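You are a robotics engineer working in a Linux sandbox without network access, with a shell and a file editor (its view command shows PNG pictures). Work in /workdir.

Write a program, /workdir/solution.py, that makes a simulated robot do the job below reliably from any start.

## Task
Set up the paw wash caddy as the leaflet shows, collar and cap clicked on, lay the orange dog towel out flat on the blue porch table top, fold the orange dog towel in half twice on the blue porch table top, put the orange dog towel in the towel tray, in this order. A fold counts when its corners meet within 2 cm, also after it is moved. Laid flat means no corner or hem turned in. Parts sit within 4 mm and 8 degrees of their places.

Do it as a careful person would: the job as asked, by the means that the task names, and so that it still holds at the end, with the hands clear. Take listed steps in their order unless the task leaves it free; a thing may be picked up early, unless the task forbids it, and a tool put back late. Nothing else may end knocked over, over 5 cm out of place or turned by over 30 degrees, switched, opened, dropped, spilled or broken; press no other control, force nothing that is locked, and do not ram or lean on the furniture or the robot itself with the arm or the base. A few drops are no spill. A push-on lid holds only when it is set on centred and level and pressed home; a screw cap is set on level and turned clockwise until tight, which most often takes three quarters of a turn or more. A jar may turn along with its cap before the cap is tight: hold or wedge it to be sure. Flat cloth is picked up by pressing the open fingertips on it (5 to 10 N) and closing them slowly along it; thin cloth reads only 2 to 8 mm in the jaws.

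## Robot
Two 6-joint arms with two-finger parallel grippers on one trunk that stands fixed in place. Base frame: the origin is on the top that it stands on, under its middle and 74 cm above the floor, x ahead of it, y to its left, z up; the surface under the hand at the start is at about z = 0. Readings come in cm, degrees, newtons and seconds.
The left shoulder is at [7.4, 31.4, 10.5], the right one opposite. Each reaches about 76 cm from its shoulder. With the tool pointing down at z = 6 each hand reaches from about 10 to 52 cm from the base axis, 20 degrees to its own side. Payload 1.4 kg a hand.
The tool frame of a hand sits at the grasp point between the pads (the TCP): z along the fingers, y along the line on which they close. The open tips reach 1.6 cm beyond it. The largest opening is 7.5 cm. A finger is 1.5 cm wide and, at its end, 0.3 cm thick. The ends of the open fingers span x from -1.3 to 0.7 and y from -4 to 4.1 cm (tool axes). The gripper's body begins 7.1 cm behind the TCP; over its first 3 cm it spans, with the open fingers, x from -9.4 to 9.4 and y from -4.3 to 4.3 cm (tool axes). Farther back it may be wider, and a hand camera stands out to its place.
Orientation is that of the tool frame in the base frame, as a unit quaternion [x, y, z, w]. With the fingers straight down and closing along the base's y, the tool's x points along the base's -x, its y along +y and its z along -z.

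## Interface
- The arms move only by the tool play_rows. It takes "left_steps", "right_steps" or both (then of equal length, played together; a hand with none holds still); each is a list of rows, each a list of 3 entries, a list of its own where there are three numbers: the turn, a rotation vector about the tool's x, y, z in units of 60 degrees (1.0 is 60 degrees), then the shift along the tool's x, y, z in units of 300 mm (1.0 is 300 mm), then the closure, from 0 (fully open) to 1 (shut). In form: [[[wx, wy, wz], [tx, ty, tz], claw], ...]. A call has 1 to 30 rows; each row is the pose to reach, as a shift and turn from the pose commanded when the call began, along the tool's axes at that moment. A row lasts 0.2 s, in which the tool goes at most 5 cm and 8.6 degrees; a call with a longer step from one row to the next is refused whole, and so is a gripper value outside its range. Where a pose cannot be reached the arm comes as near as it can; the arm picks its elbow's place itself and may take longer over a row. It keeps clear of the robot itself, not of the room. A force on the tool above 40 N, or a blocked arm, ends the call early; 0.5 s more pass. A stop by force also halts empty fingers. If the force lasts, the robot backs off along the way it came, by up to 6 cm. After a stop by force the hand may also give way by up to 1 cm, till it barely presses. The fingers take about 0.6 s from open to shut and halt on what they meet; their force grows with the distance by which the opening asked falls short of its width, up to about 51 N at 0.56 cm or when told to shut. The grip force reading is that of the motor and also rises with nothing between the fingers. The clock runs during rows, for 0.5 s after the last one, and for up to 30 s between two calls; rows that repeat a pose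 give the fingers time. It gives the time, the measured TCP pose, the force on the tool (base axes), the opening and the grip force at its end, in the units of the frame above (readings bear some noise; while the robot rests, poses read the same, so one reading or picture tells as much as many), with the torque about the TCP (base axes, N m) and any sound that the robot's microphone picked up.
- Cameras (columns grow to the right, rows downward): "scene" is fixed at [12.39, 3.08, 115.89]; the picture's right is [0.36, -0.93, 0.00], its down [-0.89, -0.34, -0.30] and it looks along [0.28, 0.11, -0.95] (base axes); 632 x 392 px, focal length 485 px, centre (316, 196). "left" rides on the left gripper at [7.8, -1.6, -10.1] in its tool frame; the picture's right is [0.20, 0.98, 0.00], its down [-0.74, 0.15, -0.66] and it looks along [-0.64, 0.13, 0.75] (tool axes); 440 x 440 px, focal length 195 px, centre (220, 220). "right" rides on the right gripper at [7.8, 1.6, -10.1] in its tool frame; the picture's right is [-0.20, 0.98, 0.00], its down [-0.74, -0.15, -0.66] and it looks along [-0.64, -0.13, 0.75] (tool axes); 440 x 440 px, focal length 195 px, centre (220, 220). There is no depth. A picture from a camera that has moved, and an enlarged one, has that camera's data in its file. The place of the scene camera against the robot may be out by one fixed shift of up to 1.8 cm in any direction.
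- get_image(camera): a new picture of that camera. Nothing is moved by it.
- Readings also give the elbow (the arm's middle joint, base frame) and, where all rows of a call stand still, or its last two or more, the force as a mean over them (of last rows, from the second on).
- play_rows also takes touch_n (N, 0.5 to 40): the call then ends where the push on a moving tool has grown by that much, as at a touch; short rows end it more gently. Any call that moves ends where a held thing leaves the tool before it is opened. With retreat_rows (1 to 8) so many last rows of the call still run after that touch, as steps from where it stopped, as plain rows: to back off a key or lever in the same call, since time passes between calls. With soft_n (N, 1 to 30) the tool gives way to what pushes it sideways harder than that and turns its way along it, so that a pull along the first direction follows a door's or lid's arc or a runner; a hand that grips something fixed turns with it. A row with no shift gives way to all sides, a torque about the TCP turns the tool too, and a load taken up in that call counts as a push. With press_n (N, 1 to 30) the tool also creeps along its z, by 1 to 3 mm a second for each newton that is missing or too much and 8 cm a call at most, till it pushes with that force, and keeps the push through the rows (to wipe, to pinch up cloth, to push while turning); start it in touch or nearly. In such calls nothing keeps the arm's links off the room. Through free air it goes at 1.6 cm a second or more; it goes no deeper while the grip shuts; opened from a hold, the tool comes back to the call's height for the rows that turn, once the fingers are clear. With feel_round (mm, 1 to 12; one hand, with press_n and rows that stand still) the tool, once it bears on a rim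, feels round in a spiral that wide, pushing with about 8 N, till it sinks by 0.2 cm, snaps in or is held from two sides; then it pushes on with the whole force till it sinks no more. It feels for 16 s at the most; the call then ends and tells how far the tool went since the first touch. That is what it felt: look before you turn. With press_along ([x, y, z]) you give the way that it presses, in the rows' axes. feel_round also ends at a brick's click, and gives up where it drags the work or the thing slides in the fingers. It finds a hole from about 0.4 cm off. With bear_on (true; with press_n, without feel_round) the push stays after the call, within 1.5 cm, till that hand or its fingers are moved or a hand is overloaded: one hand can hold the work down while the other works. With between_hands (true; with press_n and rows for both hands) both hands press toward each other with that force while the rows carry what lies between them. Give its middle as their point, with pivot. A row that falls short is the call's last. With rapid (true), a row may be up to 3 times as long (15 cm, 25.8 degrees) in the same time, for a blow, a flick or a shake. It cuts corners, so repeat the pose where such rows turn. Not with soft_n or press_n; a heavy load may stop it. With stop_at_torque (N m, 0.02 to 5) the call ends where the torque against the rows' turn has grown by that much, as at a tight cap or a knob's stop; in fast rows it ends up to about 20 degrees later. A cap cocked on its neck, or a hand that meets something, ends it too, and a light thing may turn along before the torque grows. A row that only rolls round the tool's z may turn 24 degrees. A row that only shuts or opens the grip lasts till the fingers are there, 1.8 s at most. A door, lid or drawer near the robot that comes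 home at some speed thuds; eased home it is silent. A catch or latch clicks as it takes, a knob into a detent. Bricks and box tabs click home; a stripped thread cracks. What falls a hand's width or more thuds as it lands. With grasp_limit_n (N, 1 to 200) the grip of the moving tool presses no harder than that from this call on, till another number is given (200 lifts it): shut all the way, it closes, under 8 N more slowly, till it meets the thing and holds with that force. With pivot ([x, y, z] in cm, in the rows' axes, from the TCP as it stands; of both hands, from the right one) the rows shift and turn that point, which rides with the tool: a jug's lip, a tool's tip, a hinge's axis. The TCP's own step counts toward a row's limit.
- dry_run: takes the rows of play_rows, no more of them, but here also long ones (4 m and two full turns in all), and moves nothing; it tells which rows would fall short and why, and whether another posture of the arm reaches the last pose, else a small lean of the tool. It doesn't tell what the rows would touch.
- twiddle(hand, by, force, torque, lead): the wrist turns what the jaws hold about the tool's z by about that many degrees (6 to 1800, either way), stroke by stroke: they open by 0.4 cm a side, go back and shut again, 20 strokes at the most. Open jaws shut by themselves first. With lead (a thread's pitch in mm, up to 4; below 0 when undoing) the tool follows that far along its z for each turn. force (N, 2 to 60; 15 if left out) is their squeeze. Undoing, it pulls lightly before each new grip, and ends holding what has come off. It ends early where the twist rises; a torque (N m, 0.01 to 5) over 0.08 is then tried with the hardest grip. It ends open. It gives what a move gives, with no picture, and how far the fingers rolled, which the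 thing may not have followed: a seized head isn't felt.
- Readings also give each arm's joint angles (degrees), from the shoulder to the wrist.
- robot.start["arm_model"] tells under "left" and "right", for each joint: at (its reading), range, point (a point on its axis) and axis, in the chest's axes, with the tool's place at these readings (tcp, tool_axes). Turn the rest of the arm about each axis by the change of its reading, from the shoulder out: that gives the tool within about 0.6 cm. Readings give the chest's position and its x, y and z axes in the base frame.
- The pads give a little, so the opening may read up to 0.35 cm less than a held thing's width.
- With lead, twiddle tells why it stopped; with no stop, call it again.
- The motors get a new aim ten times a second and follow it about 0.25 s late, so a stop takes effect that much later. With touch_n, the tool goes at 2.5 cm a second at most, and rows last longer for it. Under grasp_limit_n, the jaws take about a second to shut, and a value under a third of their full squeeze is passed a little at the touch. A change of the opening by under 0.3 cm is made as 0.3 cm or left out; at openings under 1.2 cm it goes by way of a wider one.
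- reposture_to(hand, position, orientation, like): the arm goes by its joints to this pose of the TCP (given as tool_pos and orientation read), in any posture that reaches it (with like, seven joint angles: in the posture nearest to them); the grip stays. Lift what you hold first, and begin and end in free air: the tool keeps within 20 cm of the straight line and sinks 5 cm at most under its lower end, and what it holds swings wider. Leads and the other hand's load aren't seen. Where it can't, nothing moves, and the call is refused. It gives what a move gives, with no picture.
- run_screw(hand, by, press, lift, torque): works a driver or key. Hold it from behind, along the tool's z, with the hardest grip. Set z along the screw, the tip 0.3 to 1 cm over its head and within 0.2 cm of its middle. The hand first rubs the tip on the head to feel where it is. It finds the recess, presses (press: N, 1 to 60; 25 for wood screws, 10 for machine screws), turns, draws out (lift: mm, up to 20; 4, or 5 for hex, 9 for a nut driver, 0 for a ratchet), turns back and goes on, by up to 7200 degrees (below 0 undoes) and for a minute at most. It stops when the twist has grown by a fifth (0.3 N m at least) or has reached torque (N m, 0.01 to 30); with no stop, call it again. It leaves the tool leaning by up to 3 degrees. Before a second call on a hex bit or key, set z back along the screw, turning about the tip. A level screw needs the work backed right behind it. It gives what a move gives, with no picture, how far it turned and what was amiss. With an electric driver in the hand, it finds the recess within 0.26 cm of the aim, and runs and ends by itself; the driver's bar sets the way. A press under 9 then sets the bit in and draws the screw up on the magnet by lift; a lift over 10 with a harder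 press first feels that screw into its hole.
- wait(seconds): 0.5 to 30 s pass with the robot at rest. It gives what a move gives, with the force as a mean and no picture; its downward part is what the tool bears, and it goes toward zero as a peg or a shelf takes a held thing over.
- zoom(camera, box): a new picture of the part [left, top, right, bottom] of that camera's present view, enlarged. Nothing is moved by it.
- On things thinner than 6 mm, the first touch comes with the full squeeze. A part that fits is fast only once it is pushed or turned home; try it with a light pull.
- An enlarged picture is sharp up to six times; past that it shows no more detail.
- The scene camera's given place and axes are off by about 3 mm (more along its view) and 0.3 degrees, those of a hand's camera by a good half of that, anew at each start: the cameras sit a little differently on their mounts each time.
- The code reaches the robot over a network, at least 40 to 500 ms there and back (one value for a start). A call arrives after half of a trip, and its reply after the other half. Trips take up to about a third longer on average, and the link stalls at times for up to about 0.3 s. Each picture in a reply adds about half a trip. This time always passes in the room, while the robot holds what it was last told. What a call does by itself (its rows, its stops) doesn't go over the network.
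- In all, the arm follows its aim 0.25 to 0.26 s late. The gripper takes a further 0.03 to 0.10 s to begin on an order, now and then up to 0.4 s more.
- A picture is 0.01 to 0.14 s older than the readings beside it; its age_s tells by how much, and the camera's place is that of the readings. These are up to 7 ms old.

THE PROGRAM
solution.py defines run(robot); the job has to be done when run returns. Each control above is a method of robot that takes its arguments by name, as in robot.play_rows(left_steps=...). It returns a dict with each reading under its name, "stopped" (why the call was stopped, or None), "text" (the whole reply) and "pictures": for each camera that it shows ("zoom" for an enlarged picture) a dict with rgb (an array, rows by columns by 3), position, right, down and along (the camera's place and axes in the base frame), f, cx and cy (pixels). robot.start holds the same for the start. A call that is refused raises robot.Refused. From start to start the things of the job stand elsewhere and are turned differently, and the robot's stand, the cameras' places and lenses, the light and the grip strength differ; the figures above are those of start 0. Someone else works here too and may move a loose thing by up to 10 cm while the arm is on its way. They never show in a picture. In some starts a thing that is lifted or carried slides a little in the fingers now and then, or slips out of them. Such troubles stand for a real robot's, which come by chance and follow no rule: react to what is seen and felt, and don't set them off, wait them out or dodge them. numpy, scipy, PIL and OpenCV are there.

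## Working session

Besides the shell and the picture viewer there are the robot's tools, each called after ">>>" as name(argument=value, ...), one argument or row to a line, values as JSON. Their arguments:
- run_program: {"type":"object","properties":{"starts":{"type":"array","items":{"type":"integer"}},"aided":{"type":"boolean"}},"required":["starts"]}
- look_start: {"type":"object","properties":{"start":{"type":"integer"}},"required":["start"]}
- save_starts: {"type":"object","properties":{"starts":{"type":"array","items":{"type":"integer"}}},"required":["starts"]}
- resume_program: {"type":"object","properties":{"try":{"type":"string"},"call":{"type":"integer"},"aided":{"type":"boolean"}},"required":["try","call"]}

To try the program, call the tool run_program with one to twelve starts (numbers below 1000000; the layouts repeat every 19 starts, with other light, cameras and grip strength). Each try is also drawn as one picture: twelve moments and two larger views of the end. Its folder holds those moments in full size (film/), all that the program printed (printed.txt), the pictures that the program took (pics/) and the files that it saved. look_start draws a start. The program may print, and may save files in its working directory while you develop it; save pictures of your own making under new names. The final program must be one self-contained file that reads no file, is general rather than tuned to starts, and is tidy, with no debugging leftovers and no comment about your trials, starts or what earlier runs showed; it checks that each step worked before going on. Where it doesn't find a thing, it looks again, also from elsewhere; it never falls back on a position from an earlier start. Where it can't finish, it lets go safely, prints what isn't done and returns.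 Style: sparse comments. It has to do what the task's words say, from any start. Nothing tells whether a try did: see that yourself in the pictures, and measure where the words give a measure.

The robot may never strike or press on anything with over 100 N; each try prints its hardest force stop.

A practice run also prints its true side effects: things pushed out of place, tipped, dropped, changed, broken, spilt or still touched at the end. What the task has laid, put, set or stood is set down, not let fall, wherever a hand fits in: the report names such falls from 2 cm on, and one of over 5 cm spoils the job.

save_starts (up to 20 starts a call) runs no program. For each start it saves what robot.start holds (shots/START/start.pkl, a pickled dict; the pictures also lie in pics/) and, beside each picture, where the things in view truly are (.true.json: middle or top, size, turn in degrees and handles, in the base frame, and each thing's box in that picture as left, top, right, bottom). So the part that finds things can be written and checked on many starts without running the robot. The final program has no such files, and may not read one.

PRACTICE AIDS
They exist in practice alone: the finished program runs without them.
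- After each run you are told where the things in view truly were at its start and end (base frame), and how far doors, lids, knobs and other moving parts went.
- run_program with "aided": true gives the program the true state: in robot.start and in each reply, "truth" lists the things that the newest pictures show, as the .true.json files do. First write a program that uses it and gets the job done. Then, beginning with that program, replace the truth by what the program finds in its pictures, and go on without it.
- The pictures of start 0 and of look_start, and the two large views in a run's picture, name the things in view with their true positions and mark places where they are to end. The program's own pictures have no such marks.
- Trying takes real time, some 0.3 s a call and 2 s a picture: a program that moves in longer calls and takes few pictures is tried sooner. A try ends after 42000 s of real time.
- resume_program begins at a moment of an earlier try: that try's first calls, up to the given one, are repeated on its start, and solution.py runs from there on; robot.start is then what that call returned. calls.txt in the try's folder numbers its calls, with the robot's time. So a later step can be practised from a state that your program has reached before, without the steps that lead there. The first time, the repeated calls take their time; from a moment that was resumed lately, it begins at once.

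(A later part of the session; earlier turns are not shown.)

```bash
cd /workdir && cat src/r_fold.py src/s_run.py src/g_towel.py
```

```text
# By the number of layers: how far from the hem they are pinned, the opening, the hand's first and last tilt, the push.
SCOOPS = {1: (2.4, 3.5, 17, 17, 4), 2: (3.0, 4.2, 8, 24, 6), 4: (5.7, 7.0, 11, 22, 8)}
# The second fold shifts the layers against each other; the first one allows for half of that.
STAGGER = 0.8
TAUT = 0.2
INSET, OVER = 3.0, (0.4, 0.9)
# The second fold's way, as distance from the far end and height: up over the strip, then down.
RISE, FALL = [(33, 7.9), (26, 14.4), (18, 17.4), (12, 14.9)], [(7, 11.2), (3, 7.2), (1, 4.4)]
INTO_TRAY = [(16, 19), (10, 15), (5, 10), (1.5, 5.5), (0, 2.6)]
TRAY_AREA = grid((20, 56), (-48, -24), 6, 2.0)


class Folder(Spreader):
    """Folds the flat towel, near hem onto far hem and left end onto right end, and puts it away."""

    def sight_corner(self, arm, guess, a, b, layers, slack=2.5):
        """The corner whose hems run along about a and b, as a camera has it, or None."""
        size = vec(-8 - slack, 8 + slack)
        sheet = Sheet(guess[0] + size, guess[1] + size)
        sheet.red = ((sheet.X - guess) @ a > 0) & ((sheet.X - guess) @ b > 0)
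        e = self.cloth_view(arm, guess + 2 * (a + b), 4 + slack)
        rim = sheet.add(e, layers).rim[sheet.sure]
        rim = rim[np.linalg.norm(rim - guess, axis=1) < slack]
        seen = sheet.corner(rim[np.argmin(rim @ (a + b))], a, b) if len(rim) else None
        dbg('corner', arm and arm.side, guess[:2], None if seen is None else (seen - guess)[:2], 'tip', arm and self.tip(arm))  #DBG
        dbg_corner(e.view, sheet, seen, 0.3 * layers, arm)  #DBG
        return seen

    def refine(self, arm, guess, *how):
        seen = self.sight_corner(arm, guess, *how)
        return guess if seen is None else seen

    def over_hem(self, corners, inward, along, inset, layers):
        """Brings the open hands over a hem, beside its corners. Gives how they are turned."""
        depth, span, tilt = SCOOPS[layers][:3]
        grasps = {}
        for arm, c in corners.items():
            options = self.stances(arm, c + inset * along[arm], -inward, tilt)
            if not options:
                raise Failed(f'the {arm.side} hand cannot reach the hem')
            grasps[arm] = c + depth * inward + inset * along[arm], options[0][1], -inward
        self.hover(grasps, span, 2.5 if layers == 1 else 7)
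        return {arm: R for arm, (_, R, _) in grasps.items()}

    def take_hem(self, corners, inward, along, inset, layers, turns):
        """Scoops up a hem beside its corners. Gives each hold as its distances from that hem and the next."""
        depth, span, first, last, force = SCOOPS[layers]
        for arm, c in corners.items():
            for camera in (arm, None):
                corners[arm] = self.sight_corner(camera, c, inward, along[arm], layers)
                if corners[arm] is not None:
                    break
            else:
                raise Failed('the corner of the towel is not where it was')
        grasps = {arm: (c + depth * inward + inset * along[arm], turns[arm], -inward) for arm, c in corners.items()}
        self.carry({arm: [self.finger_pose(grasp, 1.5 + layers * LAYER, span)] for arm, grasp in grasps.items()}, 2.0)
        pressed = self.pinch(grasps, span, force, 0.3 * layers, last - first)
        holds = {arm: np.array([inward, along[arm]]) @ (pressed[arm] - corners[arm]) for arm in corners}
        dbg('holds', *holds.values())  #DBG
        self.snap('shut', corners)  #DBG
        dbg_state(self, 'shut', False)  #DBG
        return holds

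    def drop_hem(self, arms, way, layers):
        """Lets a held hem fall that way; the fingers leave the cloth before the hand moves aside."""
        span, turns = min(OPEN, SCOOPS[layers][1] + 0.6), {arm: arm.pose()[:3, :3] for arm in arms}
        self.snap('down', arms)  #DBG
        dbg_state(self, 'down', False)  #DBG
        self.play({arm: [arm.aim] * 2 for arm in arms}, {arm: 1 - (0.8 + 0.4 * layers) / OPEN for arm in arms})
        self.glide({arm: [self.leaning(arm, self.tip(arm) + d * way + z * UP, turns[arm]) for d, z in ((0.3, 0.7), (span / 2, 1.5))]
                    for arm in arms}, 0.8, span * vec(0.5, 0.7, 0.85, 1))
        self.lead_through({arm: [self.tip(arm) + z * UP for z in (3, 8)] for arm in arms}, turns, 2.0)

    def place_tips(self, goals, turns, speed=1.0):
        """Brings the tips to these points and makes up for what they fall short."""
        aims = dict(goals)
        for attempt in range(2):
            self.lead_through({arm: [p] for arm, p in aims.items()}, turns, speed)
            off = {arm: goals[arm] - self.tip(arm) for arm in goals}
            dbg('placed', *off.values())  #DBG
            if max(np.linalg.norm(d[:2]) for d in off.values()) < 0.3:
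                break
            aims = {arm: aims[arm] + 0.6 * np.clip(off[arm], -1, 1) for arm in goals}

    @staticmethod
    def axes(C):
        """The ways from the near side to the far one, and from the right end to the left one."""
        v = unit(C[0] + C[1] - C[2] - C[3])
        return np.cross(v, UP), v

    def fold_across(self, C):
        """Lifts the near hem till the far one has slid within easy reach, and lays it on that."""
        left, right = self.arms
        u, v = self.axes(C)
        along = {arm: -arm.out * v for arm in self.arms}
        turns = self.over_hem({left: C[0], right: C[3]}, u, along, 2.4, 1)
        holds = self.take_hem({left: C[0], right: C[3]}, u, along, 2.4, 1, turns)
        half = (np.linalg.norm(C[0] - C[3]) - holds[left][1] - holds[right][1]) / 2 + TAUT
        middle = (self.tip(left) + self.tip(right)) / 2 * [1, 1, 0]
        stops = [middle + 3 * UP, self.home + 17.5 * UP, self.home + 13 * UP]
        self.lead_through({arm: [c + arm.out * half * v for c in stops] for arm in self.arms}, turns, 2.0)
        far = {arm: self.home + 16 * u + arm.out * LONG / 2 * v for arm in self.arms}

        def look(slack):
            for arm in self.arms:
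                far[arm] = self.refine(arm, far[arm], -u, along[arm], 1, slack)

        def arc(arm, angle):
            """The tips' place on the way round the crease, from 90 degrees over it to 0 on the far hem."""
            a, b = holds[arm]
            radius, t = SHORT / 2 - a + 0.3, np.radians(angle)
            return (far[arm] + (radius * np.cos(t) - SHORT / 2) * u + (b - TAUT) * along[arm]
                    + (radius * np.sin(t) + 0.8) * UP - STAGGER * v + (0.2 - 0.4 * arm.out) * u)

        look(6.0)
        self.lead_through({arm: [arc(arm, t) for t in (90, 75, 60, 45)] for arm in self.arms}, turns, 1.5)
        look(2.5)
        turns = {arm: about(v, SCOOPS[1][2] + 10) @ turns[arm] for arm in self.arms}
        self.lead_through({arm: [arc(arm, t) for t in (30, 15)] for arm in self.arms}, turns, 1.5)
        look(1.5)
        self.place_tips({arm: arc(arm, 0) + 0.3 * UP for arm in self.arms}, turns)
        self.drop_hem(self.arms, u, 1)

    def fold_along(self, C):
        """Draws the strip to the left till the left hand reaches its right end, and lays the left end on that."""
        arm = self.left
        u, v = self.axes(C)
        turns = self.over_hem({arm: C[1]}, -v, {arm: -u}, INSET, 2)
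        a, b = self.take_hem({arm: C[1]}, -v, {arm: -u}, INSET, 2, turns)[arm]
        start, slide = self.tip(arm) * [1, 1, 0], max(2.5, -3 - C[2, 1])
        inward = min(0.0, self.outline('caddy')[:, 0].min() - 4.5 - C[1, 0]) * ALONG
        self.lead_through({arm: [start + 2 * v + 2 * UP, start + slide * v + inward + 3 * UP]}, turns, 2.0)
        guess = C[2] + slide * v
        end = self.sight_corner(None, guess, v, -u, 2, 6)
        if end is None:
            self.look_down_on(self.right, guess)
            end = self.sight_corner(self.right, guess, v, -u, 2, 6)
            self.park([self.right], TOWEL_AREA)
        if end is None:
            raise Failed('the end of the towel is not where it was')
        dbg_state(self, 'drag', False)  #DBG
        line = (self.tip(arm) - end + b * u) * [1, 1, 0]
        dbg('a', a, 'a_eff', LONG + STAGGER - np.linalg.norm(line), 'b', b, arm.opening)  #DBG
        turns = {arm: about(UP, heading(line) - heading(v)) @ turns[arm]}
        u, v = np.cross(unit(line), UP), unit(line)

        def route(steps):
            return {arm: [end + (a + d - OVER[1]) * v - (b + OVER[0]) * u + h * UP for d, h in steps]}

        self.lead_through(route(RISE), turns, 2.0)
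        end = self.refine(arm, end, v, -u, 2)
        turns = {arm: about(u, SCOOPS[2][2] + 10) @ turns[arm]}
        self.lead_through(route(FALL[:2]), turns, 1.5)
        end = self.refine(arm, end, v, -u, 2, 1.5)
        self.lead_through(route(FALL[2:]), turns, 1.5)
        self.place_tips({arm: route([(0, 1.9)])[arm][0]}, turns)
        self.drop_hem([arm], -v, 2)

    def stow(self, C):
        """Takes the folded towel by its corners, turns it a quarter and lays it down into the tray."""
        arm = self.right
        if self.moved('tray'):
            self.fence_tray()
        u, v = self.axes(C)
        turns = self.over_hem({arm: C[2]}, v, {arm: -u}, 4.5, 4)
        a, b = self.take_hem({arm: C[2]}, v, {arm: -u}, 4.5, 4, turns)[arm]
        p, R = self.tip(arm) * [1, 1, 0], turns[arm]
        tray = self.place('tray')
        w = tray[:3, 0] * np.sign(tray[0, 0])
        swing = wrap(heading(w) - heading(v))
        goal = tray[:3, 3] * [1, 1, 0] + (a - LONG / 4) * w + (SHORT / 4 - b) * about(UP, swing) @ u
        here, there = p + 9 * v + 23 * UP, goal + 15 * w + 23 * UP
        self.lead_through({arm: [p + 0.5 * v + 5 * UP, p + 4 * v + 13 * UP, here]}, turns, 1.5)
        dbg_state(self, 'hang', False); dbg('opening', arm.opening); dbg_img('side', self.look(self.left).rgb)  #DBG
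        self.carry({arm: [self.leaning(arm, here + t * (there - here), about(UP, t * swing) @ R) for t in (0.25, 0.5, 0.75, 1)]}, 2.0)
        self.lead_through({arm: [goal + d * w + h * UP for d, h in INTO_TRAY]}, {arm: about(UP, swing) @ R}, 1.2)
        dbg('opening', arm.opening)  #DBG
        self.drop_hem([arm], -w, 4)

    def is_stowed(self):
        sheet = self.see_towel(4, TRAY_AREA)
        inside = np.abs(apply(inv(self.place('tray')), sheet.rim)[:, :2]) < Tray.half
        dbg('stowed?', inside.all(1).mean(), sheet.area, sheet.box()[:, :2].round(1).tolist())  #DBG
        return inside.all(1).mean() > 0.9 and sheet.area < 1.3 * LONG * SHORT / 4

    def put_towel_away(self):
        """Takes the towel through its steps; where one has not worked, it goes on from what then lies there."""
        self.choose_place()
        folds = 0
        for attempt in range(12):
            sheet = self.see_towel(2 ** folds) if folds else None
            dbg_state(self, ('flat', 'half', 'quarter')[folds])  #DBG
            if folds == 2 and not sheet.is_folded(LONG / 2, SHORT / 2):
                folds, sheet = 1, self.see_towel(2)
            if folds == 1 and not sheet.is_folded(LONG, SHORT / 2):
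                folds = 0
            if folds == 0:
                sheet = self.spread()
            self.done[1:] = STEPS[1:2 + folds]
            dbg_keep(self, ('flat', 'half', 'quarter')[folds])  #DBG
            try:
                (self.fold_across, self.fold_along, self.stow)[folds](sheet.corners())
                if folds == 2 and self.is_stowed():
                    dbg_state(self, 'tray')  #DBG
                    self.done.append(STEPS[4])
                    return
                folds = min(2, folds + 1)
            except Failed as why:
                print('Folding the towel goes on after this:', why)
                dbg('FAILED', why)  #DBG
                self.free_hands()
        raise Failed('the towel did not stay folded')
STEPS = ['setting up the caddy', 'laying the towel flat', 'the first fold', 'the second fold', 'putting the towel in the tray']


def run(robot):
    worker = Folder(robot)
    try:
        worker.ready_left()
        worker.assemble()
        worker.done.append(STEPS[0])
        worker.ready_right()
        dbg_keep(worker, 'both')  #DBG
        worker.put_towel_away()
    except Failed as why:
        print('Stopped:', why)
        dbg('STOPPED', why)  #DBG
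    if worker.done != STEPS:
        print('Not done:', ', '.join(step for step in STEPS if step not in worker.done))
LONG, SHORT, LAYER = 41.4, 27.3, 0.6


def square_to(v):
    """The level direction a quarter turn to the left of v."""
    return np.cross(UP, v)


class Sheet:
    """The towel's outline from above, pieced together from views."""
    CELL = 0.15

    def __init__(self, xs, ys):
        self.X = np.stack(np.meshgrid(np.arange(*xs, self.CELL), np.arange(*ys, self.CELL), 0.0), -1)[:, :, 0]
        self.known = np.zeros(self.X.shape[:2], bool)
        self.red = self.known.copy()
        self.steps = np.zeros(self.known.shape, np.float32)

    def add(self, e, layers=1):
        """Fills in what this view shows of the cells that are still unknown."""
        uv = np.array([e.view.project(self.X + z * UP) for z in (0.1, LAYER * layers - 0.1)])
        new = (sample(e.free, uv).min(0) > 0.99) & ((self.X - e.view.eye) @ e.view.T[:3, 2] > 2) & ~self.known
        self.red[new] = (sample(e.maps['red'], uv).min(0) > 0.5)[new]
        shade = np.log(sample(np.float32(e.view.rgb), uv[1]) + 6).mean(2)
        self.steps[new] = ndimage.gaussian_gradient_magnitude(shade, 2)[new] / self.CELL
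        self.known |= new
        mask = cv2.morphologyEx(self.red.astype(np.uint8), cv2.MORPH_CLOSE, np.ones((5, 5)))
        contours = cv2.findContours(mask, cv2.RETR_EXTERNAL, cv2.CHAIN_APPROX_NONE)[0]
        rim = max(contours, key=cv2.contourArea, default=np.zeros((1, 1, 2), np.int32))
        mask = cv2.drawContours(0 * mask, [rim], -1, 1, -1)
        self.area = mask.sum() * self.CELL ** 2
        self.middle = self.X[mask > 0].mean(0)
        self.depth = cv2.distanceTransform(mask, cv2.DIST_L2, 5) * self.CELL
        cells = rim[::-1, 0, 1], rim[::-1, 0, 0]
        self.rim = self.X[cells]
        self.sure = ndimage.binary_erosion(self.known, iterations=3)[cells]
        return self

    def at(self, cells, P):
        return sample(cells, (P - self.X[0, 0])[..., :2] / self.CELL)

    def depth_at(self, P):
        return self.at(self.depth, P)

    def roughness(self, tip):
        """How strongly the edges of other layers show near a corner."""
        P = tip + grid((-5, 5), (-5, 5), 0.25)
        return np.percentile(np.r_[0, self.at(self.steps, P)[self.depth_at(P) > 0.9]], 95)

    def along_rim(self, ahead):
        s = np.r_[0, np.cumsum(np.linalg.norm(self.rim - np.roll(self.rim, -1, 0), axis=1))]
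        return np.stack([np.interp(s[:-1] + ahead, s[:-1], c, period=s[-1] + 1e-6) for c in self.rim.T], 1)

    def tips(self):
        """The outline's outward corners: (point, angle, whether its sides are in plain view)."""
        a, b = (unit(self.along_rim(s) - self.rim) for s in (3.0, -3.0))
        angle = np.degrees(np.arctan2(np.cross(a, b)[:, 2], (a * b).sum(1))) % 360
        sharpest = angle == ndimage.minimum_filter1d(angle, 35, mode='wrap')
        plain = ndimage.minimum_filter1d(self.sure, 15, mode='wrap')
        found = []
        for k in np.flatnonzero(sharpest & (angle < 140)):
            if all(np.linalg.norm(self.rim[k] - p) > 2 for p, _, _ in found):
                found.append((self.rim[k], angle[k], plain[k]))
        return found

    def hem(self, start, way, near, far, slack):
        """Fits a straight piece of the outline near the line from `start` along `way`: a point and a direction."""
        P = self.rim[self.sure] - start
        s, off = P @ way, P @ square_to(way)
        tangent = unit(self.along_rim(0.6) - self.along_rim(-0.6))[self.sure]
        on = (s > near) & (s < far) & (np.abs(off) < slack) & (np.abs(tangent @ way) > 0.85)
        if on.sum() * self.CELL < 1.0:
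            return None
        s, off = s[on], off[on]
        line = vec(np.median(off), 0)
        for spread in (0.5, 0.25, 0.15):
            w = 1 / (1 + ((off - line[0] - line[1] * s) / spread) ** 2)
            A = np.c_[np.ones(len(s)), s]
            line = np.linalg.solve(A.T @ (A * w[:, None]) + np.diag([0, 8.0]), A.T @ (w * off))
        return start + line[0] * square_to(way), unit(way + line[1] * square_to(way))

    def corner(self, guess, a, b, slack=1.8, reach=6.0):
        """Where the two hems meet that run from about `guess` along a and b, or None."""
        for slack in (slack, 0.7):
            hems = [self.hem(guess, way, 0.6, reach, slack) for way in (a, b)]
            if hems[0] is None or hems[1] is None:
                return None
            (p, a), (q, b) = hems
            guess = p + a * np.cross(q - p, b)[2] / np.cross(a, b)[2]
        return guess

    def box(self):
        """The least rectangle round the outline: its corners (near left, far left, far right, near right)."""
        P = cv2.boxPoints(cv2.minAreaRect(self.rim[:, :2].astype(np.float32)))
        P = np.c_[P, np.zeros(4)][np.argsort(-np.arctan2(*(P - P.mean(0)).T[::-1]))]
        ahead = [unit(P[(k + 1) % 4] - P[k])[0] for k in range(4)]
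        return np.roll(P, -np.argmax(ahead), 0)

    def corners(self):
        """The box's corners, each set where its own two hems meet, or None if one of them is missing."""
        P = self.box()
        C = [self.corner(P[k], unit(P[k - 1] - P[k]), unit(P[k - 3] - P[k]), 2.5) for k in range(4)]
        return None if any(c is None for c in C) else np.array(C)

    def is_flat(self):
        """Tells if the outline is that of the whole towel, with no corner or hem turned in."""
        C = self.corners()
        if C is None:
            return False
        lengths = np.sort(np.linalg.norm(C - np.roll(C, 1, 0), axis=1)) - [SHORT, SHORT, LONG, LONG]
        blunt = np.linalg.norm(self.rim - C[:, None], axis=2).min(1).max()
        dent = np.max(np.min([(self.rim - C[k]) @ square_to(unit(C[k - 1] - C[k])) for k in range(4)], 0))
        dbg('flat?', C[:, :2].round(1).tolist(), lengths, round(blunt, 2), round(dent, 2), round(self.area / LONG / SHORT, 3))  #DBG
        return lengths.min() > -1.7 and lengths.max() < 2 and blunt < 0.8 and dent < 1.5 and self.area > 0.96 * LONG * SHORT

    def is_folded(self, long, short):
        """Tells if the outline is a rectangle of about this size, its long sides from left to right."""
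        C = self.corners()
        if C is None:
            return False
        more = np.linalg.norm(C - np.roll(C, 1, 0), axis=1) - [long, short, long, short]
        ledge = np.sort(np.r_[np.zeros(30), self.depth[self.steps > 0.35]])[-30]
        dbg('folded?', C[:, :2].round(1).tolist(), more, round(self.area / long / short, 3), 'ledge', round(ledge, 1))  #DBG
        return more.min() > -2.5 and (more < [2.2, 1.6, 2.2, 1.6]).all() and self.area > 0.88 * long * short

    def pairs(self):
        """Pairs of corners to lift the towel by, rated: far apart is good, the ends of a long hem are best."""
        tips = [(p, np.interp(angle, [20, 40, 70, 80, 102, 112, 135], [0.4, 0.7, 0.8, 1, 1, 0.6, 0.1]) * (1 if plain else 0.6)
                 * np.interp(self.roughness(p), [0.2, 0.6], [1, 0.7])) for p, angle, plain in self.tips()]
        edges = np.float32((self.depth < 1.5) | ndimage.maximum_filter(self.steps > 0.35, 17))
        out = []
        for (p, a), (q, b) in itertools.combinations(tips, 2):
            far = np.linalg.norm(p - q)
            edge = self.at(edges, p + np.linspace(0.1, 0.9, 20)[:, None] * (q - p)).mean()
            hem = np.interp(far - LONG, [-10, -1.2, 0.8, 3], [0, 1, 1, 0]) * a * b * (0.5 + 0.5 * edge)
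            if far > 14:
                out.append((far / 10 + (a + b) / 2 + 3 * hem, p, q))
        return out

    def pinch_spot(self, tip, way, span, edge):
        """The point nearest to a corner for one fingertip such that the other, `span` along `way`, is on cloth too."""
        P = tip + grid((-8, 8), (-8, 8), 0.25)
        P = P[(self.depth_at(P + span * way) > 0.9) & (self.depth_at(P) > 1.5) & (self.depth_at(P + span / 2 * way) > 1.3)
              & (P[:, 0] + min(0, span * way[0]) > edge)]
        return P[np.linalg.norm(P + span / 2 * way - tip, axis=1).argmin()] if len(P) else None
```

```bash
cd /workdir && sed -n 44,128p src/n_fit.py; cat src/e_parts.py src/f_find.py
```

```text
        if self.held and self.held[0] not in but:
            others[self.held[0]] = self.left.pose() @ self.held[1]

        def test(view, X):
            out = hidden(view, X, balls)
            for name, T in others.items():
                if np.linalg.norm(T[:2, 3] - X[:, :2].mean(0)) < 25:
                    out |= PARTS[name].covers(T, view.eye, X, 0.15)
            way = view.eye - X
            at = apply(inv(self.caddy), X + way * ((CADDY_TOP - X[:, 2]) / way[:, 2])[:, None])
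            return out | (X[:, 2] < CADDY_TOP + 0.1) & (np.abs(at[:, :2]).max(1) < CADDY_SIDE / 2 + 0.3)
        return test

    @staticmethod
    def ends(name, T):
        return apply(T, [(0, 0, 0), (0, 0, PARTS[name].height)])

    def overview(self):
        return [self.evidence(None, grid((20, 58), (y - 19, y + 19), 19, 5.0), 2) for y in (14, 48)]

    def scan(self):
        """Finds every loose part, with the scene camera and the left hand's camera."""
        arm = self.left
        for attempt in range(3):
            self.posts['unknown'] = PARTS_BLANKET
            views = []
            for bearing, radius, height, pitch in SCAN_SPOTS:
                bearing += (0, 14, -14)[attempt]
                self.travel(arm, arm.ik(hand_pose(arm.base + radius * toward(bearing) + height * UP, bearing, pitch)))
                views.append(self.evidence(arm))
            self.park([arm], PARTS_AREA)
            views += self.overview()
            for name in self.filled:
                for e in views:
                    e.explain(PARTS[name], self.places[name])
            spots = grid((18, 62), (-12, 72), 0.6)
            spots = spots[np.abs(apply(inv(self.caddy), spots)[:, :2]).max(1) > CADDY_SIDE / 2 + 0.5]
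            missing = []
            for name in self.loose():
                self.forget(name)
                spot, score = search_standing(views, PARTS[name], spots)
                dbg('scan', name, spot, round(score, 2))  #DBG
                if score < 0.55 - 0.08 * attempt:
                    missing.append(name)
                    continue
                self.note(name, upright(spot))
                for e in views:
                    e.explain(PARTS[name], self.places[name])
            self.posts['towel'] = carve(views, 'towel', (20, 64), (-26, 30), 8)
            self.fence_caddy()
            if not missing:
                del self.posts['unknown']
                return
        raise Failed('not found: ' + ', '.join(missing))

    def fence_caddy(self):
        self.posts['caddy'] = np.c_[apply(self.caddy, grid((-6, 6), (-6, 6), 2))[:, :2], [(1.8, CADDY_TOP)] * 49]
        for name in self.filled:
            self.note(name, upright(self.seat(name)[0]))

    def undisturbed(self):
        """Tells if no loose part is seen to be missing from its place."""
        views = self.overview() + [self.evidence(self.left)]
        for name in self.loose():
            own = [copy.copy(e) for e in views]
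            for e in own:
                e.free = e.free.copy()
                for other, T in self.places.items():
                    if other != name:
                        e.explain(PARTS[other], T)
            score, seen = rate_all(own, PARTS[name], np.eye(3), self.places[name][:3, 3] + grid((-0.6, 0.6), (-0.6, 0.6), 0.6))
            if seen.min() > 0.5 and score.max() < 0.2:
                dbg('gone', name, score.max(), seen.min())  #DBG
                return False
        return True

    def seat(self, name):
        """Where a part's foot is to end, and the height at which it enters."""
        base, depth, rim = SEATS[name]
        if base is None:
            return apply(self.caddy, HOLES[name][:2] + (depth,)), rim
        return apply(self.places[base], depth * UP), self.places[base][2, 3] + rim

    @staticmethod
    def span(name):
class Part:
    """A turned part. profile: (radius, height, colour up to the next point), from the foot's rim to the axis."""

    def __init__(self, name, profile, grip, rims=()):
        self.name, self.grip, self.rims = name, grip, rims
        self.r, self.z = (np.array([p[k] for p in profile], float) for k in (0, 1))
        self.colours = [p[2] for p in profile[:-1]]
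        self.radius, self.height = self.r.max(), self.z.max()
        self.normal = unit(np.stack([np.diff(self.z), -np.diff(self.r)], 1))
        self.width = 2 * self.radius_at(grip)
        self.skin = self.spread()

    def radius_at(self, z):
        return np.interp(z, self.z + 1e-4 * np.arange(len(self.z)), self.r, left=0, right=0)

    def balls(self, T):
        """Balls that roughly fill the part at pose T."""
        size = min(self.radius, self.height / 2)
        levels = np.linspace(0.6 * size, self.height - 0.6 * size, int(self.height / size) + 1)
        c, r = [(0, 0, z) for z in levels], [min(size, self.radius_at(z)) for z in levels]
        if self.radius > size:
            c, r = c + list(ring(self.radius - size + 0.2, size, 10)[0]), r + [size] * 10
        return apply(T, c), np.array(r) + 0.15

    def covers(self, T, eye, X, slack=0.0):
        """Which of the points X the part hides from the eye."""
        back = inv(T)
        X, eye = apply(back, X), apply(back, eye)
        way = unit(eye - X)
        nearest = ((self.height / 2 * UP - X) * way).sum(1)
        t = nearest[:, None] + np.linspace(-1, 1, 50) * (self.height / 2 + self.radius)
        Y = X[:, None] + way[:, None] * t[..., None]
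        solid = (Y[..., 2] > -slack) & (Y[..., 2] < self.height + slack)
        reach = self.radius_at(np.clip(Y[..., 2], 0.01, self.height - 0.05)) + slack
        return (solid & (np.hypot(Y[..., 0], Y[..., 1]) < reach) & (t > 0.05)).any(1)

    def outline(self, eye):
        """Points of its edges as seen from `eye` (own axes), with their tangents and outward ways."""
        far, side = np.hypot(eye[0], eye[1]) + 1e-6, np.arctan2(eye[1], eye[0])
        P, tangent, outward = [], [], []
        normals = np.vstack([[0, -1], self.normal])
        for k, (r, z) in enumerate(zip(self.r[:-1], self.z[:-1])):
            a, b = normals[k], normals[k + 1]
            p, n = ring(r, z, int(20 + 16 * r))
            face = [((n * m[0] + m[1] * UP) * (eye - p)).sum(1) > 0 for m in (a, b)]
            if a[0] * b[1] - a[1] * b[0] > 1e-3:
                on = face[0] != face[1]
                mid = unit(a + b)
                P, tangent, outward = P + [p[on]], tangent + [np.cross(UP, n[on])], outward + [n[on] * mid[0] + mid[1] * UP]
            length = np.hypot(self.r[k + 1] - r, self.z[k + 1] - z)
            cos = (r - b[1] * (eye[2] - z) / b[0]) / far if b[0] > 0.05 else 2
            if abs(cos) < 1 and length > 0.4:
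                t = (np.arange(int(length / 0.25)) + 0.5)[:, None] / int(length / 0.25)
                for angle in side + np.arccos(cos) * vec(1, -1):
                    n = toward(np.degrees(angle))
                    lo, hi = n * r + z * UP, n * self.r[k + 1] + self.z[k + 1] * UP
                    P, tangent = P + [lo + t * (hi - lo)], tangent + [np.tile(unit(hi - lo), (len(t), 1))]
                    outward = outward + [np.tile(n * b[0] + b[1] * UP, (len(t), 1))]
        P, tangent, outward = np.vstack(P), np.vstack(tangent), np.vstack(outward)
        seen = ~self.covers(np.eye(4), eye, P + 0.06 * outward)
        P, tangent, outward = P[seen], tangent[seen], outward[seen]
        for r, z in self.rims:
            p, n = ring(r, z, int(20 + 16 * r))
            on = ((eye - p) * n).sum(1) > (0 if r < self.radius_at(z - 0.02) - 0.05 else 0.3 * far)
            on &= eye[2] > z + 1 or r > self.radius_at(z - 0.02) - 0.05
            P, tangent, outward = np.vstack([P, p[on]]), np.vstack([tangent, np.cross(UP, n[on])]), np.vstack([outward, n[on]])
        return P, tangent, outward

    def spread(self):
        """Points spread over its surface, with normals, areas and colours."""
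        out = []
        for k, colour in enumerate(self.colours):
            length = np.hypot(self.r[k + 1] - self.r[k], self.z[k + 1] - self.z[k])
            rows = int(length / 1.3) + 1
            for t in (np.arange(rows) + 0.5) / rows if colour else ():
                r, z = (v[k] + t * (v[k + 1] - v[k]) for v in (self.r, self.z))
                for p, n in zip(*ring(r, z, 10)):
                    out.append((p, n * self.normal[k, 0] + self.normal[k, 1] * UP, r * length / rows, colour))
        return [np.array(column) for column in zip(*out)]


PARTS = {part.name: part for part in (
    Part('washer', [(2.8, 0, 'teal'), (2.8, 6.8, None), (2.63, 6.85, 'teal'), (2.63, 8.2, 'teal'),
                    (2.33, 8.2, None), (0, 8.2, None)], 5.6, [(2.33, 8.2)]),
    Part('liner', [(2.2, 0, 'lime'), (2.2, 8.9, 'lime'), (1.8, 8.9, None), (0, 8.9, None)], 8.3),
    Part('collar', [(3.0, 0, 'white'), (3.0, 2.5, 'white'), (2.8, 2.7, 'white'), (1.7, 2.7, None),
                    (0, 2.7, None)], 2.05, [(1.7, 2.7)]),
    Part('soap', [(1.9, 0, 'amber'), (1.9, 2.7, 'label'), (1.9, 6.7, 'amber'), (1.9, 8.05, 'amber'),
                  (1.75, 8.2, 'amber'), (1.4, 8.2, 'white'), (1.4, 9.85, 'white'), (1.27, 10, 'white'),
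                  (0, 10, None)], 6.6),
    Part('brush', [(1.6, 0, 'bristle'), (1.6, 1.8, 'wood'), (1.6, 3.1, 'wood'), (0.85, 4.0, 'wood'),
                   (1.2, 5.2, 'wood'), (1.2, 6.6, 'wood'), (0.9, 7, 'wood'), (0, 7, None)], 5.8),
    Part('balm', [(1.3, 0, 'pink'), (1.3, 2.5, 'label'), (1.3, 4.8, 'pink'), (1.3, 5.7, 'pink'), (1.18, 5.8, None),
                  (0.97, 5.8, 'wax'), (0.97, 7.3, 'wax'), (0.8, 7.5, 'wax'), (0, 7.5, None)], 4.9),
    Part('cap', [(1.3, 0, 'pink'), (1.3, 1.95, 'pink'), (1.17, 2.1, 'pink'), (0, 2.1, None)], 2.0))}


def tones(rgb, blur=0.8):
    """Two logarithmic colour ratios and the brightness."""
    L = np.log(blurred(rgb, blur) + 12)
    return np.dstack([L[..., 0] - L[..., 1], L[..., 2] - L[..., 1], L.mean(2)])


def fit_part(view, part, T, spread, mask, slack=0.6, squash=0.0):
    """Fits a part's edges from its rough pose T. spread: how far it may shift along its own axes (cm), tilt
    about its grip point (degrees) and be squashed along its y (percent). mask tests for hidden points.
    Gives the pose, the share of edge that matched and the squash."""
    x, prior = np.zeros(6), np.diag(1 / np.maximum(spread, 1e-3) ** 2)
    img, centre = tones(view.rgb, 1.0) * np.float32([1, 1, 0.3]), upright(part.grip * UP)

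    def moved(x):
        return T @ centre @ twist(x * DEG6 * [1, 1, 1, 1, 1, 0]) @ inv(centre)

    def shaped(x):
        return moved(x) @ np.diag([1, 1 - (squash + x[5]) / 100, 1, 1])

    def residual(x):
        return ((view.project(apply(shaped(x), P)) - found) * n).sum(1) / max(0.5, 0.2 * pixels)

    for reach in (slack, 0.5 * slack, 0.2, 0.12):
        now = shaped(x)
        P, tangent, outward = part.outline(apply(np.linalg.inv(now), view.eye))
        W = apply(now, P)
        keep = view.inside(view.project(W), 4) & ~mask(view, W)
        if keep.sum() < 12:
            return T, 0.0, squash
        P, W, R = P[keep], W[keep], now[:3, :3]
        u, n = edge_normals(view, W, tangent[keep] @ R.T, outward[keep] @ R.T)
        pixels = reach * view.f / np.linalg.norm(W.mean(0) - view.eye)
        found, power = search_edges(img, u, n, max(2.0, pixels), lambda a, b: np.linalg.norm(a - b, axis=2))
        x, _ = fit_steps(residual, x, np.clip(power / 0.1, 0, 1) / 6, prior)
    return moved(x), ((np.abs(residual(x)) < 2.5) & (power > 0.04)).mean(), squash + x[5]
# Hue (degrees), its spread, least saturation and the range of brightness, all against the table top.
COLOURS = {'teal': (176, 16, 0.42, -2.4, 0.2), 'lime': (253, 14, 0.5, -2.0, 0.5), 'pink': (18, 14, 0.42, -1.9, 0.3),
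           'amber': (300, 13, 0.42, -1.4, 0.4), 'wood': (312, 12, 0.38, -2.4, -0.3), 'wax': (293, 18, 0.18, -0.7, 0.7),
           'towel': (331, 10, 0.6, -2.8, 0.2)}
TABLE_TINT = vec(-0.17, 0.14)


def tints(rgb, blur=0.7):
    L = np.log(blurred(rgb, blur) + 4)
    return np.dstack([L[..., 0] - L[..., 1], L[..., 2] - L[..., 1], L.mean(2)])


def table_tone(view, blockers):
    """The tints of the bare table top in this view."""
    X = np.array([(x, y, 0) for x in range(24, 58) for y in range(-22, 68)], float)
    uv = view.project(X)
    t = sample(tints(view.rgb), uv[view.inside(uv) & ~hidden(view, X, blockers)])
    t = t[(np.abs(t[:, :2] - TABLE_TINT).max(1) < 0.3) & (t[:, 2] > np.median(t[:, 2]) - 0.15)]
    if len(t) < 20:
        raise Failed('the table top is not in view')
    return np.median(t[t[:, 1] - t[:, 0] >= np.percentile(t[:, 1] - t[:, 0], 30)], 0)


def ramp(v, lo, hi):
    return np.clip((v - lo) / (hi - lo), 0, 1)


def colour_maps(rgb, table, names=None):
    """How well each pixel fits each colour, from 0 to 1."""
    t = tints(rgb) - np.float32(np.r_[table[:2] - TABLE_TINT, table[2]])
    a, b, light = t[..., 0], t[..., 1], t[..., 2]
    hue, strength = np.degrees(np.arctan2(b, a)), np.hypot(a, b)
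    maps = {name: np.exp(-(wrap(hue - h) / (1.3 * spread)) ** 4) * ramp(strength, 0.6 * least, least)
            * ramp(light, lo - 0.3, lo) * ramp(light, hi + 0.3, hi)
            for name, (h, spread, least, lo, hi) in COLOURS.items() if names is None or name in names}
    if 'wood' in maps:
        maps['wood'] *= 1 - 0.8 * cv2.dilate(cv2.erode(maps['towel'], np.ones((3, 3))), np.ones((5, 5)))
    pale = ramp(np.hypot(a - 0.03, b + 0.04), 0.24, 0.14) * ramp(b - a, 0.2, 0.08)
    maps['white'] = pale * ramp(light, -1.3, -0.9)
    maps['label'] = ramp(np.hypot(a - 0.1, b + 0.13), 0.35, 0.2) * ramp(light, -1.4, -1.0)
    if 'wax' in maps:
        maps['wax'] = np.maximum(maps['wax'], ramp(light, -0.1, 0.1) * ramp(b, 0.0, -0.05) * ramp(strength, 0.4, 0.3))
    maps['red'] = ramp(a, 0.18, 0.46) * ramp(b, 0.15, 0.0)
    maps['bristle'] = ramp(np.hypot(a - 0.05, b + 0.15), 0.35, 0.2) * ramp(light, -0.1, -0.4) * ramp(light, -2.2, -1.8)
    return {name: m.astype(np.float32) for name, m in maps.items()}


def silhouette(view, part, T, grow=0.0):
    """Convex outline of a part in the picture."""
    P = np.vstack([ring(r + grow, z + grow * np.sign(z - 1), 14)[0] for r, z in zip(part.r[:-1], part.z[:-1])])
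    return cv2.convexHull(np.clip(view.project(apply(T, P)), -3000, 3000).astype(np.int32))


class Evidence:
    """The colours of a view, and which of its pixels are free of the robot and of what is known."""

    def __init__(self, view, table, blockers):
        self.view, self.maps = view, colour_maps(view.rgb, table)
        self.free = np.ones(view.rgb.shape[:2], np.float32)
        depth = (blockers[0] - view.eye) @ view.T[:3, 2]
        for uv, far, r in zip(view.project(blockers[0]), depth, blockers[1]):
            if far > r + 0.5 and np.abs(uv).max() < 3000:
                cv2.circle(self.free, (int(uv[0]), int(uv[1])), int(view.f * r / far + 1), 0, -1)
        self.free[[0, -1]], self.free[:, [0, -1]] = 0, 0

    def explain(self, part, T):
        if (T[:3, 3] - self.view.eye) @ self.view.T[:3, 2] > 4:
            cv2.fillConvexPoly(self.free, silhouette(self.view, part, T, 0.25), 0)

    def rate(self, part, R, spots):
        """For the part, turned by R, at each of these spots: how well it fits, and how much of it shows."""
        view = self.view
        P, N, area, colours = part.skin
        W = spots[:, None] + P @ R.T
        way = unit(view.eye - W)
        uv = view.project(W)
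        shown = area * np.clip((way * (N @ R.T)).sum(2) - 0.15, 0, 1) * ((W - view.eye) @ view.T[:3, 2] > 3)
        weight = shown * sample(self.free, uv)
        fits, counts = 0, 0
        for colour in set(colours):
            on = colours == colour
            m = np.maximum(self.maps[colour], 0.8 * self.maps[colours[0]]) if colour == 'label' else self.maps[colour]
            total = weight[:, on].sum(1) + 1e-9
            fits, counts = fits + (sample(m, uv[:, on]) * weight[:, on]).sum(1) / total ** 0.5, counts + total ** 0.5
        # Just outside of it, its colours should end.
        axis, middle = R[:, 2], spots + R[:, 2] * part.height / 2
        sight = unit(view.eye - middle)
        across = unit(np.cross(sight, axis) + 1e-6)
        ahead = np.cross(across, sight)
        flat = np.cross(across, axis)
        halo = [middle + t * part.height * axis + s * (part.radius + 0.7) * across for t in (-0.35, 0, 0.35) for s in (1, -1)]
        halo += [middle + s * (part.height / 2 * axis + 0.7 * ahead + k * flat * part.radius_at(part.height / 2 * (1 + 0.95 * s)))
                 + d * 0.6 * part.radius * across for s in (1, -1) for d in (-1, 0, 1)
                 for k in [np.sign((sight * axis).sum(1))[:, None] * (1 - 0.2 * abs(d))]]
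        uv = view.project(np.stack(halo, 1))
        own = np.max([self.maps[c] for c in set(colours) - {'label', 'bristle'}], 0)
        spill = sample(own * self.free, uv).mean(1)
        return fits / counts - 0.9 * spill, weight.sum(1) / (shown.sum(1) + 1e-9)


def rate_all(evidence, part, R, spots):
    """Scores of the part at these spots over all the views, and how much was seen of it."""
    rated = np.array([e.rate(part, R, spots) for e in evidence])
    seen = rated[:, 1] ** 2
    return (rated[:, 0] * seen).sum(0) / (seen.sum(0) + 0.15), seen.sum(0)


def grid(xs, ys, step, z=0.0):
    X, Y = np.meshgrid(np.arange(xs[0], xs[1] + 1e-6, step), np.arange(ys[0], ys[1] + 1e-6, step))
    return np.stack([X.ravel(), Y.ravel(), np.full(X.size, z)], 1)


def search_standing(evidence, part, spots):
    """Where among these spots the part stands, and the score of that."""
    likely = np.zeros(len(spots), bool)
    for e in evidence:
        own = np.max([e.maps[c] for c in set(part.skin[3]) - {'label', 'bristle'}], 0)
        likely |= sample(cv2.dilate(own * e.free, np.ones((5, 5))), e.view.project(spots + (part.height - 0.3) * UP + [0.8 * part.r[-2], 0, 0])) > 0.3
    if not likely.any():
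        return spots[0], 0.0
    spot = spots[likely][rate_all(evidence, part, np.eye(3), spots[likely])[0].argmax()]
    near = spot + grid((-0.9, 0.9), (-0.9, 0.9), 0.15)
    score = rate_all(evidence, part, np.eye(3), near)[0]
    return near[score > score.max() - 0.04].mean(0), score.max()


def carve(evidence, colour, xs, ys, top):
    """Posts (x, y, radius, height) wherever all views show this colour."""
    ground = grid(xs, ys, 1.5)
    height = np.zeros(len(ground))
    for z in np.arange(0.5, top, 1.0):
        seen = vetoes = 0
        for e in evidence:
            uv = e.view.project(ground + z * UP)
            free = (sample(e.free, uv) > 0.9) & ((ground + z * UP - e.view.eye) @ e.view.T[:3, 2] > 3)
            shows = sample(cv2.morphologyEx(e.maps[colour], cv2.MORPH_CLOSE, np.ones((9, 9))), uv) > 0.3
            seen, vetoes = seen + (free & shows), vetoes + (free & ~shows)
        height[(seen > 0) & (vetoes == 0) & ((height > 0) | (z < 3))] = z + 0.5
    return np.c_[ground[:, :2], np.full(len(ground), 0.7), height][height > 0]
```

```bash
cd /workdir && cat src/dbg.py; cat /tmp/exp.py; cat tools/build.py tools/ed.py tools/q.sh tools/l.sh tools/s.sh tools/folds.py tools/ck.py
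```

```text
import pickle, os, json, time as _time
_LOG = open('log.txt', 'w')
_STATE = {'n': 0, 'truth': {}, 't0': _time.time(), 'time': 0}
np.set_printoptions(suppress=True, linewidth=200, precision=2)


def dbg(*a):
    print(f"[{_STATE['n']} t={_STATE['time']:.0f} r={_time.time()-_STATE['t0']:.0f}]", *a, file=_LOG, flush=True)


def dbg_call(body, name, args, reply):
    _STATE['n'] += 1
    _STATE['time'] = reply.get('time', _STATE['time'])
    for t in reply.get('truth', []) or []:
        _STATE['truth'][t['name']] = t
    _STATE['reply'] = reply
    if 'left_moment' in reply:
        _STATE.setdefault('trace', []).append((_STATE['n'], name, [(a.aim.copy(), a.q.copy(), a.force.copy(), np.array(reply[a.side + '_moment']), a.opening) for a in body.arms]))
    known = ('stopped', 'text', 'time', 'truth', 'pictures', 'taken', 'chest position', 'chest axes')
    known += ('stops so far',)
    extra = {k: v for k, v in reply.items() if k not in known and not k.startswith(('left_', 'right_')) and 'joints allow' not in k and 'times; it has' not in k}
    if reply.get('stopped') or extra:
        dbg('   reply', name, reply.get('stopped'), extra)


def truth(name):
    for k, t in _STATE['truth'].items():
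        if name in k:
            return t


def dbg_img(name, img):
    cv2.imwrite(f"d{_STATE['n']:04d}_{name}.jpg", np.ascontiguousarray(img[..., ::-1]), [cv2.IMWRITE_JPEG_QUALITY, 88])


def dbg_save(name, obj):
    pickle.dump(obj, open(f"d{_STATE['n']:04d}_{name}.pkl", 'wb'))


def _register():
    import sys, types
    m = types.ModuleType('<run_path>')
    m.__dict__.update({k: v for k, v in globals().items() if isinstance(v, type)})
    sys.modules['<run_path>'] = m


def dbg_keep(w, name):
    _register()
    robot, w.robot = w.robot, None
    pickle.dump((w, _STATE['n'], _STATE['truth']), open(f"ck_{name}_{_STATE['n']}.pkl", 'wb'))
    w.robot = robot


def dbg_resume(robot, path, cls=None):
    _register()
    w, _STATE['n'], _STATE['truth'] = pickle.load(open('/workdir/runs/' + path, 'rb'))
    w.robot = robot
    if hasattr(w.survey, 'caddies'):
        w.survey.places = w.survey.__dict__.pop('caddies')
        w.marks, w.index = {'caddy': Caddy(w.filled), 'tray': Tray()}, {'caddy': len(w.survey.places) - 1}
    if cls:
        w.__class__ = cls
    return w


def dbg_part(name, view, items):
    im = np.ascontiguousarray(view.rgb).copy()
    for part, T in items:
        P = (part.edges if hasattr(part, 'edges') else part.outline)(apply(inv(T), view.eye))[0]
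        for u in view.project(apply(T, P)):
            cv2.circle(im, (int(round(u[0] * 4)), int(round(u[1] * 4))), 3, (255, 255, 0), -1, cv2.LINE_AA, 2)
    dbg_img(name, im)


def tilt(T):
    return np.degrees(turn_of(T[:3, :3]))[:2] if abs(T[2, 2]) < 0 else np.degrees(np.arcsin(T[:2, 2]))


def dbg_off(w, name, T):
    t, c = truth({'balm': 'balm stick'}.get(name, name)), truth('caddy')
    if t is None or c is None:
        return None
    return apply(inv(w.caddy), apply(T, PARTS[name].height / 2 * UP)) - (np.array(t['centre']) - np.array(c['centre']) * [1, 1, 0])


def dbg_towel(w, name='', box=None):
    v = w.look(None, box if box is not None else grid((18, 60), (-26, 22), 6, 2.0), 0)
    dbg_img('towel_' + name, v.rgb)
    t = truth('dog towel')
    if t:
        c = np.array(t['own_corners'])
        dbg('towel', name, c.tolist(), 'open', t['lies_open'], 'top', t['top_z'], 'sides', np.linalg.norm(c - np.roll(c, 1, 0), axis=1))
    return v


def dbg_corners():
    return np.array(truth('dog towel')['own_corners']) * [1, 1, 0] + [.35, .4, 0]


AREA = np.array([(x, y, 2.0) for x in range(22, 59, 6) for y in range(-26, 23, 6)])


def dbg_sheet(w, s, e):
    X = s.X[::2, ::2][int(26/.3):int(90/.3), int(3/.3):int(50/.3)]
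    im = np.ascontiguousarray(sample(e.view.rgb, e.view.project(X + 0.3 * UP)))
    px = lambda p: tuple(((p - X[0, 0])[:2] / .3).round().astype(int).tolist())
    for p, k in zip(s.rim[::3], s.sure[::3]):
        if not k:
            cv2.circle(im, px(p), 1, (0, 0, 255), -1)
    for p, a, pl in s.tips():
        cv2.circle(im, px(p), 3, (0, 255, 0), 1)
    dbg_img('sheet', im.transpose(1, 0, 2)[::-1, ::-1])
    t = truth('dog towel')
    if t:
        dbg('towel', np.array(t['own_corners']).tolist(), 'open', t['lies_open'], 'top', t['top_z'])


def dbg_auto(robot, cls):
    import glob
    best = []
    for f in glob.glob('/workdir/runs/*/ck_*.pkl'):
        n = f[:-4].split('_')[-1]
        try:
            times = dict(l.split()[:2] for l in open(os.path.dirname(f) + '/calls.txt') if l[0].isdigit())
            best.append((round(abs(float(times[n]) - robot.start['time']), 1), -os.path.getmtime(f), f))
        except Exception:
            pass
    d, _, f = min(best)
    w = dbg_resume(robot, f[len('/workdir/runs/'):], cls)
    _STATE['from'] = os.path.basename(f).split('_')[1]
    dbg('resumed', f[len('/workdir/runs/'):], d)
    return w


def dbg_state(w, name, pic=True):
    if pic:
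        dbg_img('towel_' + name, w.look(None, grid((20, 54), (-46, 38), 6, 2.0) if name.startswith('tray') else grid((20, 46), (-24, 36), 6, 2.0), 0).rgb)
    t = truth('dog towel')
    if t:
        c = np.array(t['own_corners'])
        dbg('TOWEL', name, c.tolist(), 'top', t['top_z'])
        if name[:4] in ('half', 'quar', 'tray'):
            d = c[:, :2]
            dbg('   A-B', d[0] - d[1], 'D-C', d[3] - d[2], *(('B-C', d[1] - d[2], 'A-D', d[0] - d[3], 'max', np.linalg.norm(d[:, None] - d, axis=2).max().round(2)) if name[:4] != 'half' else ()))


def dbg_corner(view, sheet, seen, z, arm):
    im = np.ascontiguousarray(view.rgb).copy()
    for u in view.project(sheet.rim[sheet.sure][::2] + z * UP):
        cv2.circle(im, (int(u[0]), int(u[1])), 1, (255, 255, 0), -1)
    if seen is not None:
        u = view.project(seen + z * UP)
        cv2.circle(im, (int(u[0]), int(u[1])), 6, (0, 255, 0), 1)
    dbg_img('corner_' + (arm.side if arm else 'scene'), im)
def run(robot):
    L=open('/workdir/queue.txt').read().splitlines(); open('/workdir/queue.txt','w').write('\n'.join(L[1:])); exec(L[0],globals())
    w=dbg_auto(robot,Folder); dbg('PARAMS',L[0])
    s=w.see_towel(2); w.fold_along(s.corners())
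    s=w.see_towel(4); dbg_state(w,'quarter'); dbg_keep(w,'quarter'); s.is_folded(LONG/2,SHORT/2)
import sys,glob,os
os.chdir('/workdir')
final='final' in sys.argv
extra=[a for a in sys.argv[1:] if a.endswith('.py')]
files=sorted(glob.glob('src/[a-z]_*.py'))
if not final: files.insert(1,'src/dbg.py')
out=[]
for f in files+extra:
    t=open(f).read().strip('\n')
    if final: t='\n'.join(l for l in t.split('\n') if '#DBG' not in l)
    out.append(t)
src='\n\n\n'.join(out)+'\n'
compile(src,'solution.py','exec')
open('solution.py' if 'lib' not in sys.argv else 'tools/sol.py','w').write(src.replace("open('log.txt', 'w')","sys.stdout").replace('import pickle, os','import sys, pickle, os') if 'lib' in sys.argv else src)
print(len(src.split('\n')),'lines')
def sub(p,*pairs):
    if isinstance(pairs[0],str): pairs=[pairs]
    p='/workdir/src/'+p
    s=open(p).read()
    for a,b in pairs:
        assert s.count(a)==1,(p,a,s.count(a))
        s=s.replace(a,b)
    open(p,'w').write(s)
def cut(p,start,end,new):
    p='/workdir/src/'+p
    s=open(p).read()
    assert s.count(start)==1,(start,s.count(start))
    a=s.index(start); b=s.index(end,a) if end else len(s)
    open(p,'w').write(s[:a]+new+s[b:])
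#!/bin/bash
# q.sh N: short summary of the last N runs + montage
cd /workdir; date; F=""
for R in $(ls runs | tail -$1); do echo "== $R"; grep -hE "${2:-PARAMS|grip|a_eff|A-B|FAILED|reply|TOWEL quarter|folded}" runs/$R/log.txt | sed 's/^\[[^]]*\] *//' | cut -c1-200; F="$F $(ls runs/$R/d*.jpg | grep -E "${3:-shut|down|towel_quarter}")"; done
python3 tools/mont.py v/a.png ${4:-6} ${5:-0.5} $F
#!/bin/bash
# usage: l.sh run [pattern-to-drop]  -> compact log
cd /workdir; grep -v -E "${2:-travel|sight }" runs/$1/log.txt | sed -E 's/  +/ /g; s/\[ /[/g; s/ \]/]/g; s/([0-9]\.[0-9][0-9])[0-9]+/\1/g; s/ t=[0-9]+ r=[0-9]+//' | cut -c1-180
#!/bin/bash
# usage: s.sh cols scale regex [run] -> compact log + montage of matching pictures
cd /workdir; R=${4:-$(ls runs | tail -1)}; echo $R; tools/l.sh $R; rm -f v/a.png; python3 tools/mont.py v/a.png $1 $2 $(ls runs/$R/d*.jpg | grep -E "$3")
import re,glob,sys,numpy as np
np.set_printoptions(suppress=True,precision=1,linewidth=220)
num=lambda s:[float(x) for x in re.findall(r'-?\d+\.?\d*(?:e-?\d+)?',s)]
def fm(a): return '('+','.join('%.1f'%x for x in a)+')'
for f in sorted(glob.glob('/workdir/runs/%s_start*/log.txt'%sys.argv[1])):
    L=[l.split('] ',1) for l in open(f) if l.startswith('[')]
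    st=None
    for h,l in L:
        n=h[1:].split()[0]
        if l.startswith('TOWEL '):
            name=l.split()[1]; c=np.array(num(l)[:12]).reshape(4,3)
            if name=='half':
                # order: top left, bottom left, bottom right, top right
                left=np.argsort(-c[:,1]); l2,r2=left[:2],left[2:]
                A,B=sorted(l2,key=lambda i:-c[i,2]); D,C=sorted(r2,key=lambda i:-c[i,2])
                st=dict(i=[A,B,C,D],s=f"{f.split('/')[-2][9:]}/{n} F1 L{fm(c[A,:2]-c[B,:2])} R{fm(c[D,:2]-c[C,:2])} z{fm(c[[A,D],2])}")
            elif st and name in('quarter','tray'):
                q=c[st['i']]; m=np.linalg.norm(q[:,None,:2]-q[:,:2],axis=2).max()
                if name=='quarter': print(st['s'],'| Q A%s B%s D%s'%tuple(fm(q[k,:2]-q[2,:2]) for k in(0,1,3)),'max %.1f'%m,end=' ')
                else:
                    d=q[:,:2]-q[2,:2]; d=np.c_[-d[:,1],d[:,0]]
                    print('     tray A%s B%s D%s'%tuple(fm(d[k]) for k in(0,1,3)),'max %.1f'%m)
                st['q']=name=='quarter'
        elif st and l.startswith('grip') and len(num(l))==1 and 'q' not in st: st['s']+=' g%.2f'%num(l)[0]
        elif st and l.startswith('b far'): st['s']+=' b'+fm(num(l))
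        elif st and l.startswith('folded?') and st.get('q'): k=num(l); print('sil',fm(k[8:12]),'led',k[-1]); st['q']=False
        elif st and l.startswith('pile'): print('     pile',num(l)[3])
import sys, types, pickle, json, glob, os
sys.path.insert(0,'/workdir/tools')
import sol
from sol import *
from PIL import Image
m=types.ModuleType('<run_path>'); m.__dict__.update(vars(sol)); sys.modules['<run_path>']=m
def load(f):
    w,n,truth=pickle.load(open(f,'rb')); w.__class__=Folder
    return w,n,truth
def pic(f):
    d=json.load(open(f[:-4]+'.json'))
    return d,np.array(Image.open(f).convert('RGB'))
def pics(run):
    calls=[int(l.split()[0]) for l in open(run+'/calls.txt') if l[0].isdigit() and l.split()[3] in('zoom','get_image')]
    files=sorted(glob.glob(run+'/pics/*.png'),key=lambda f:int(os.path.basename(f).split('_')[0]))
    files=[f for f in files if int(os.path.basename(f).split('_')[0])>0]
    return calls,files
def view_of(f,T):
    d,rgb=pic(f); d['rgb']=rgb
    return View.of(d).at(T)
```

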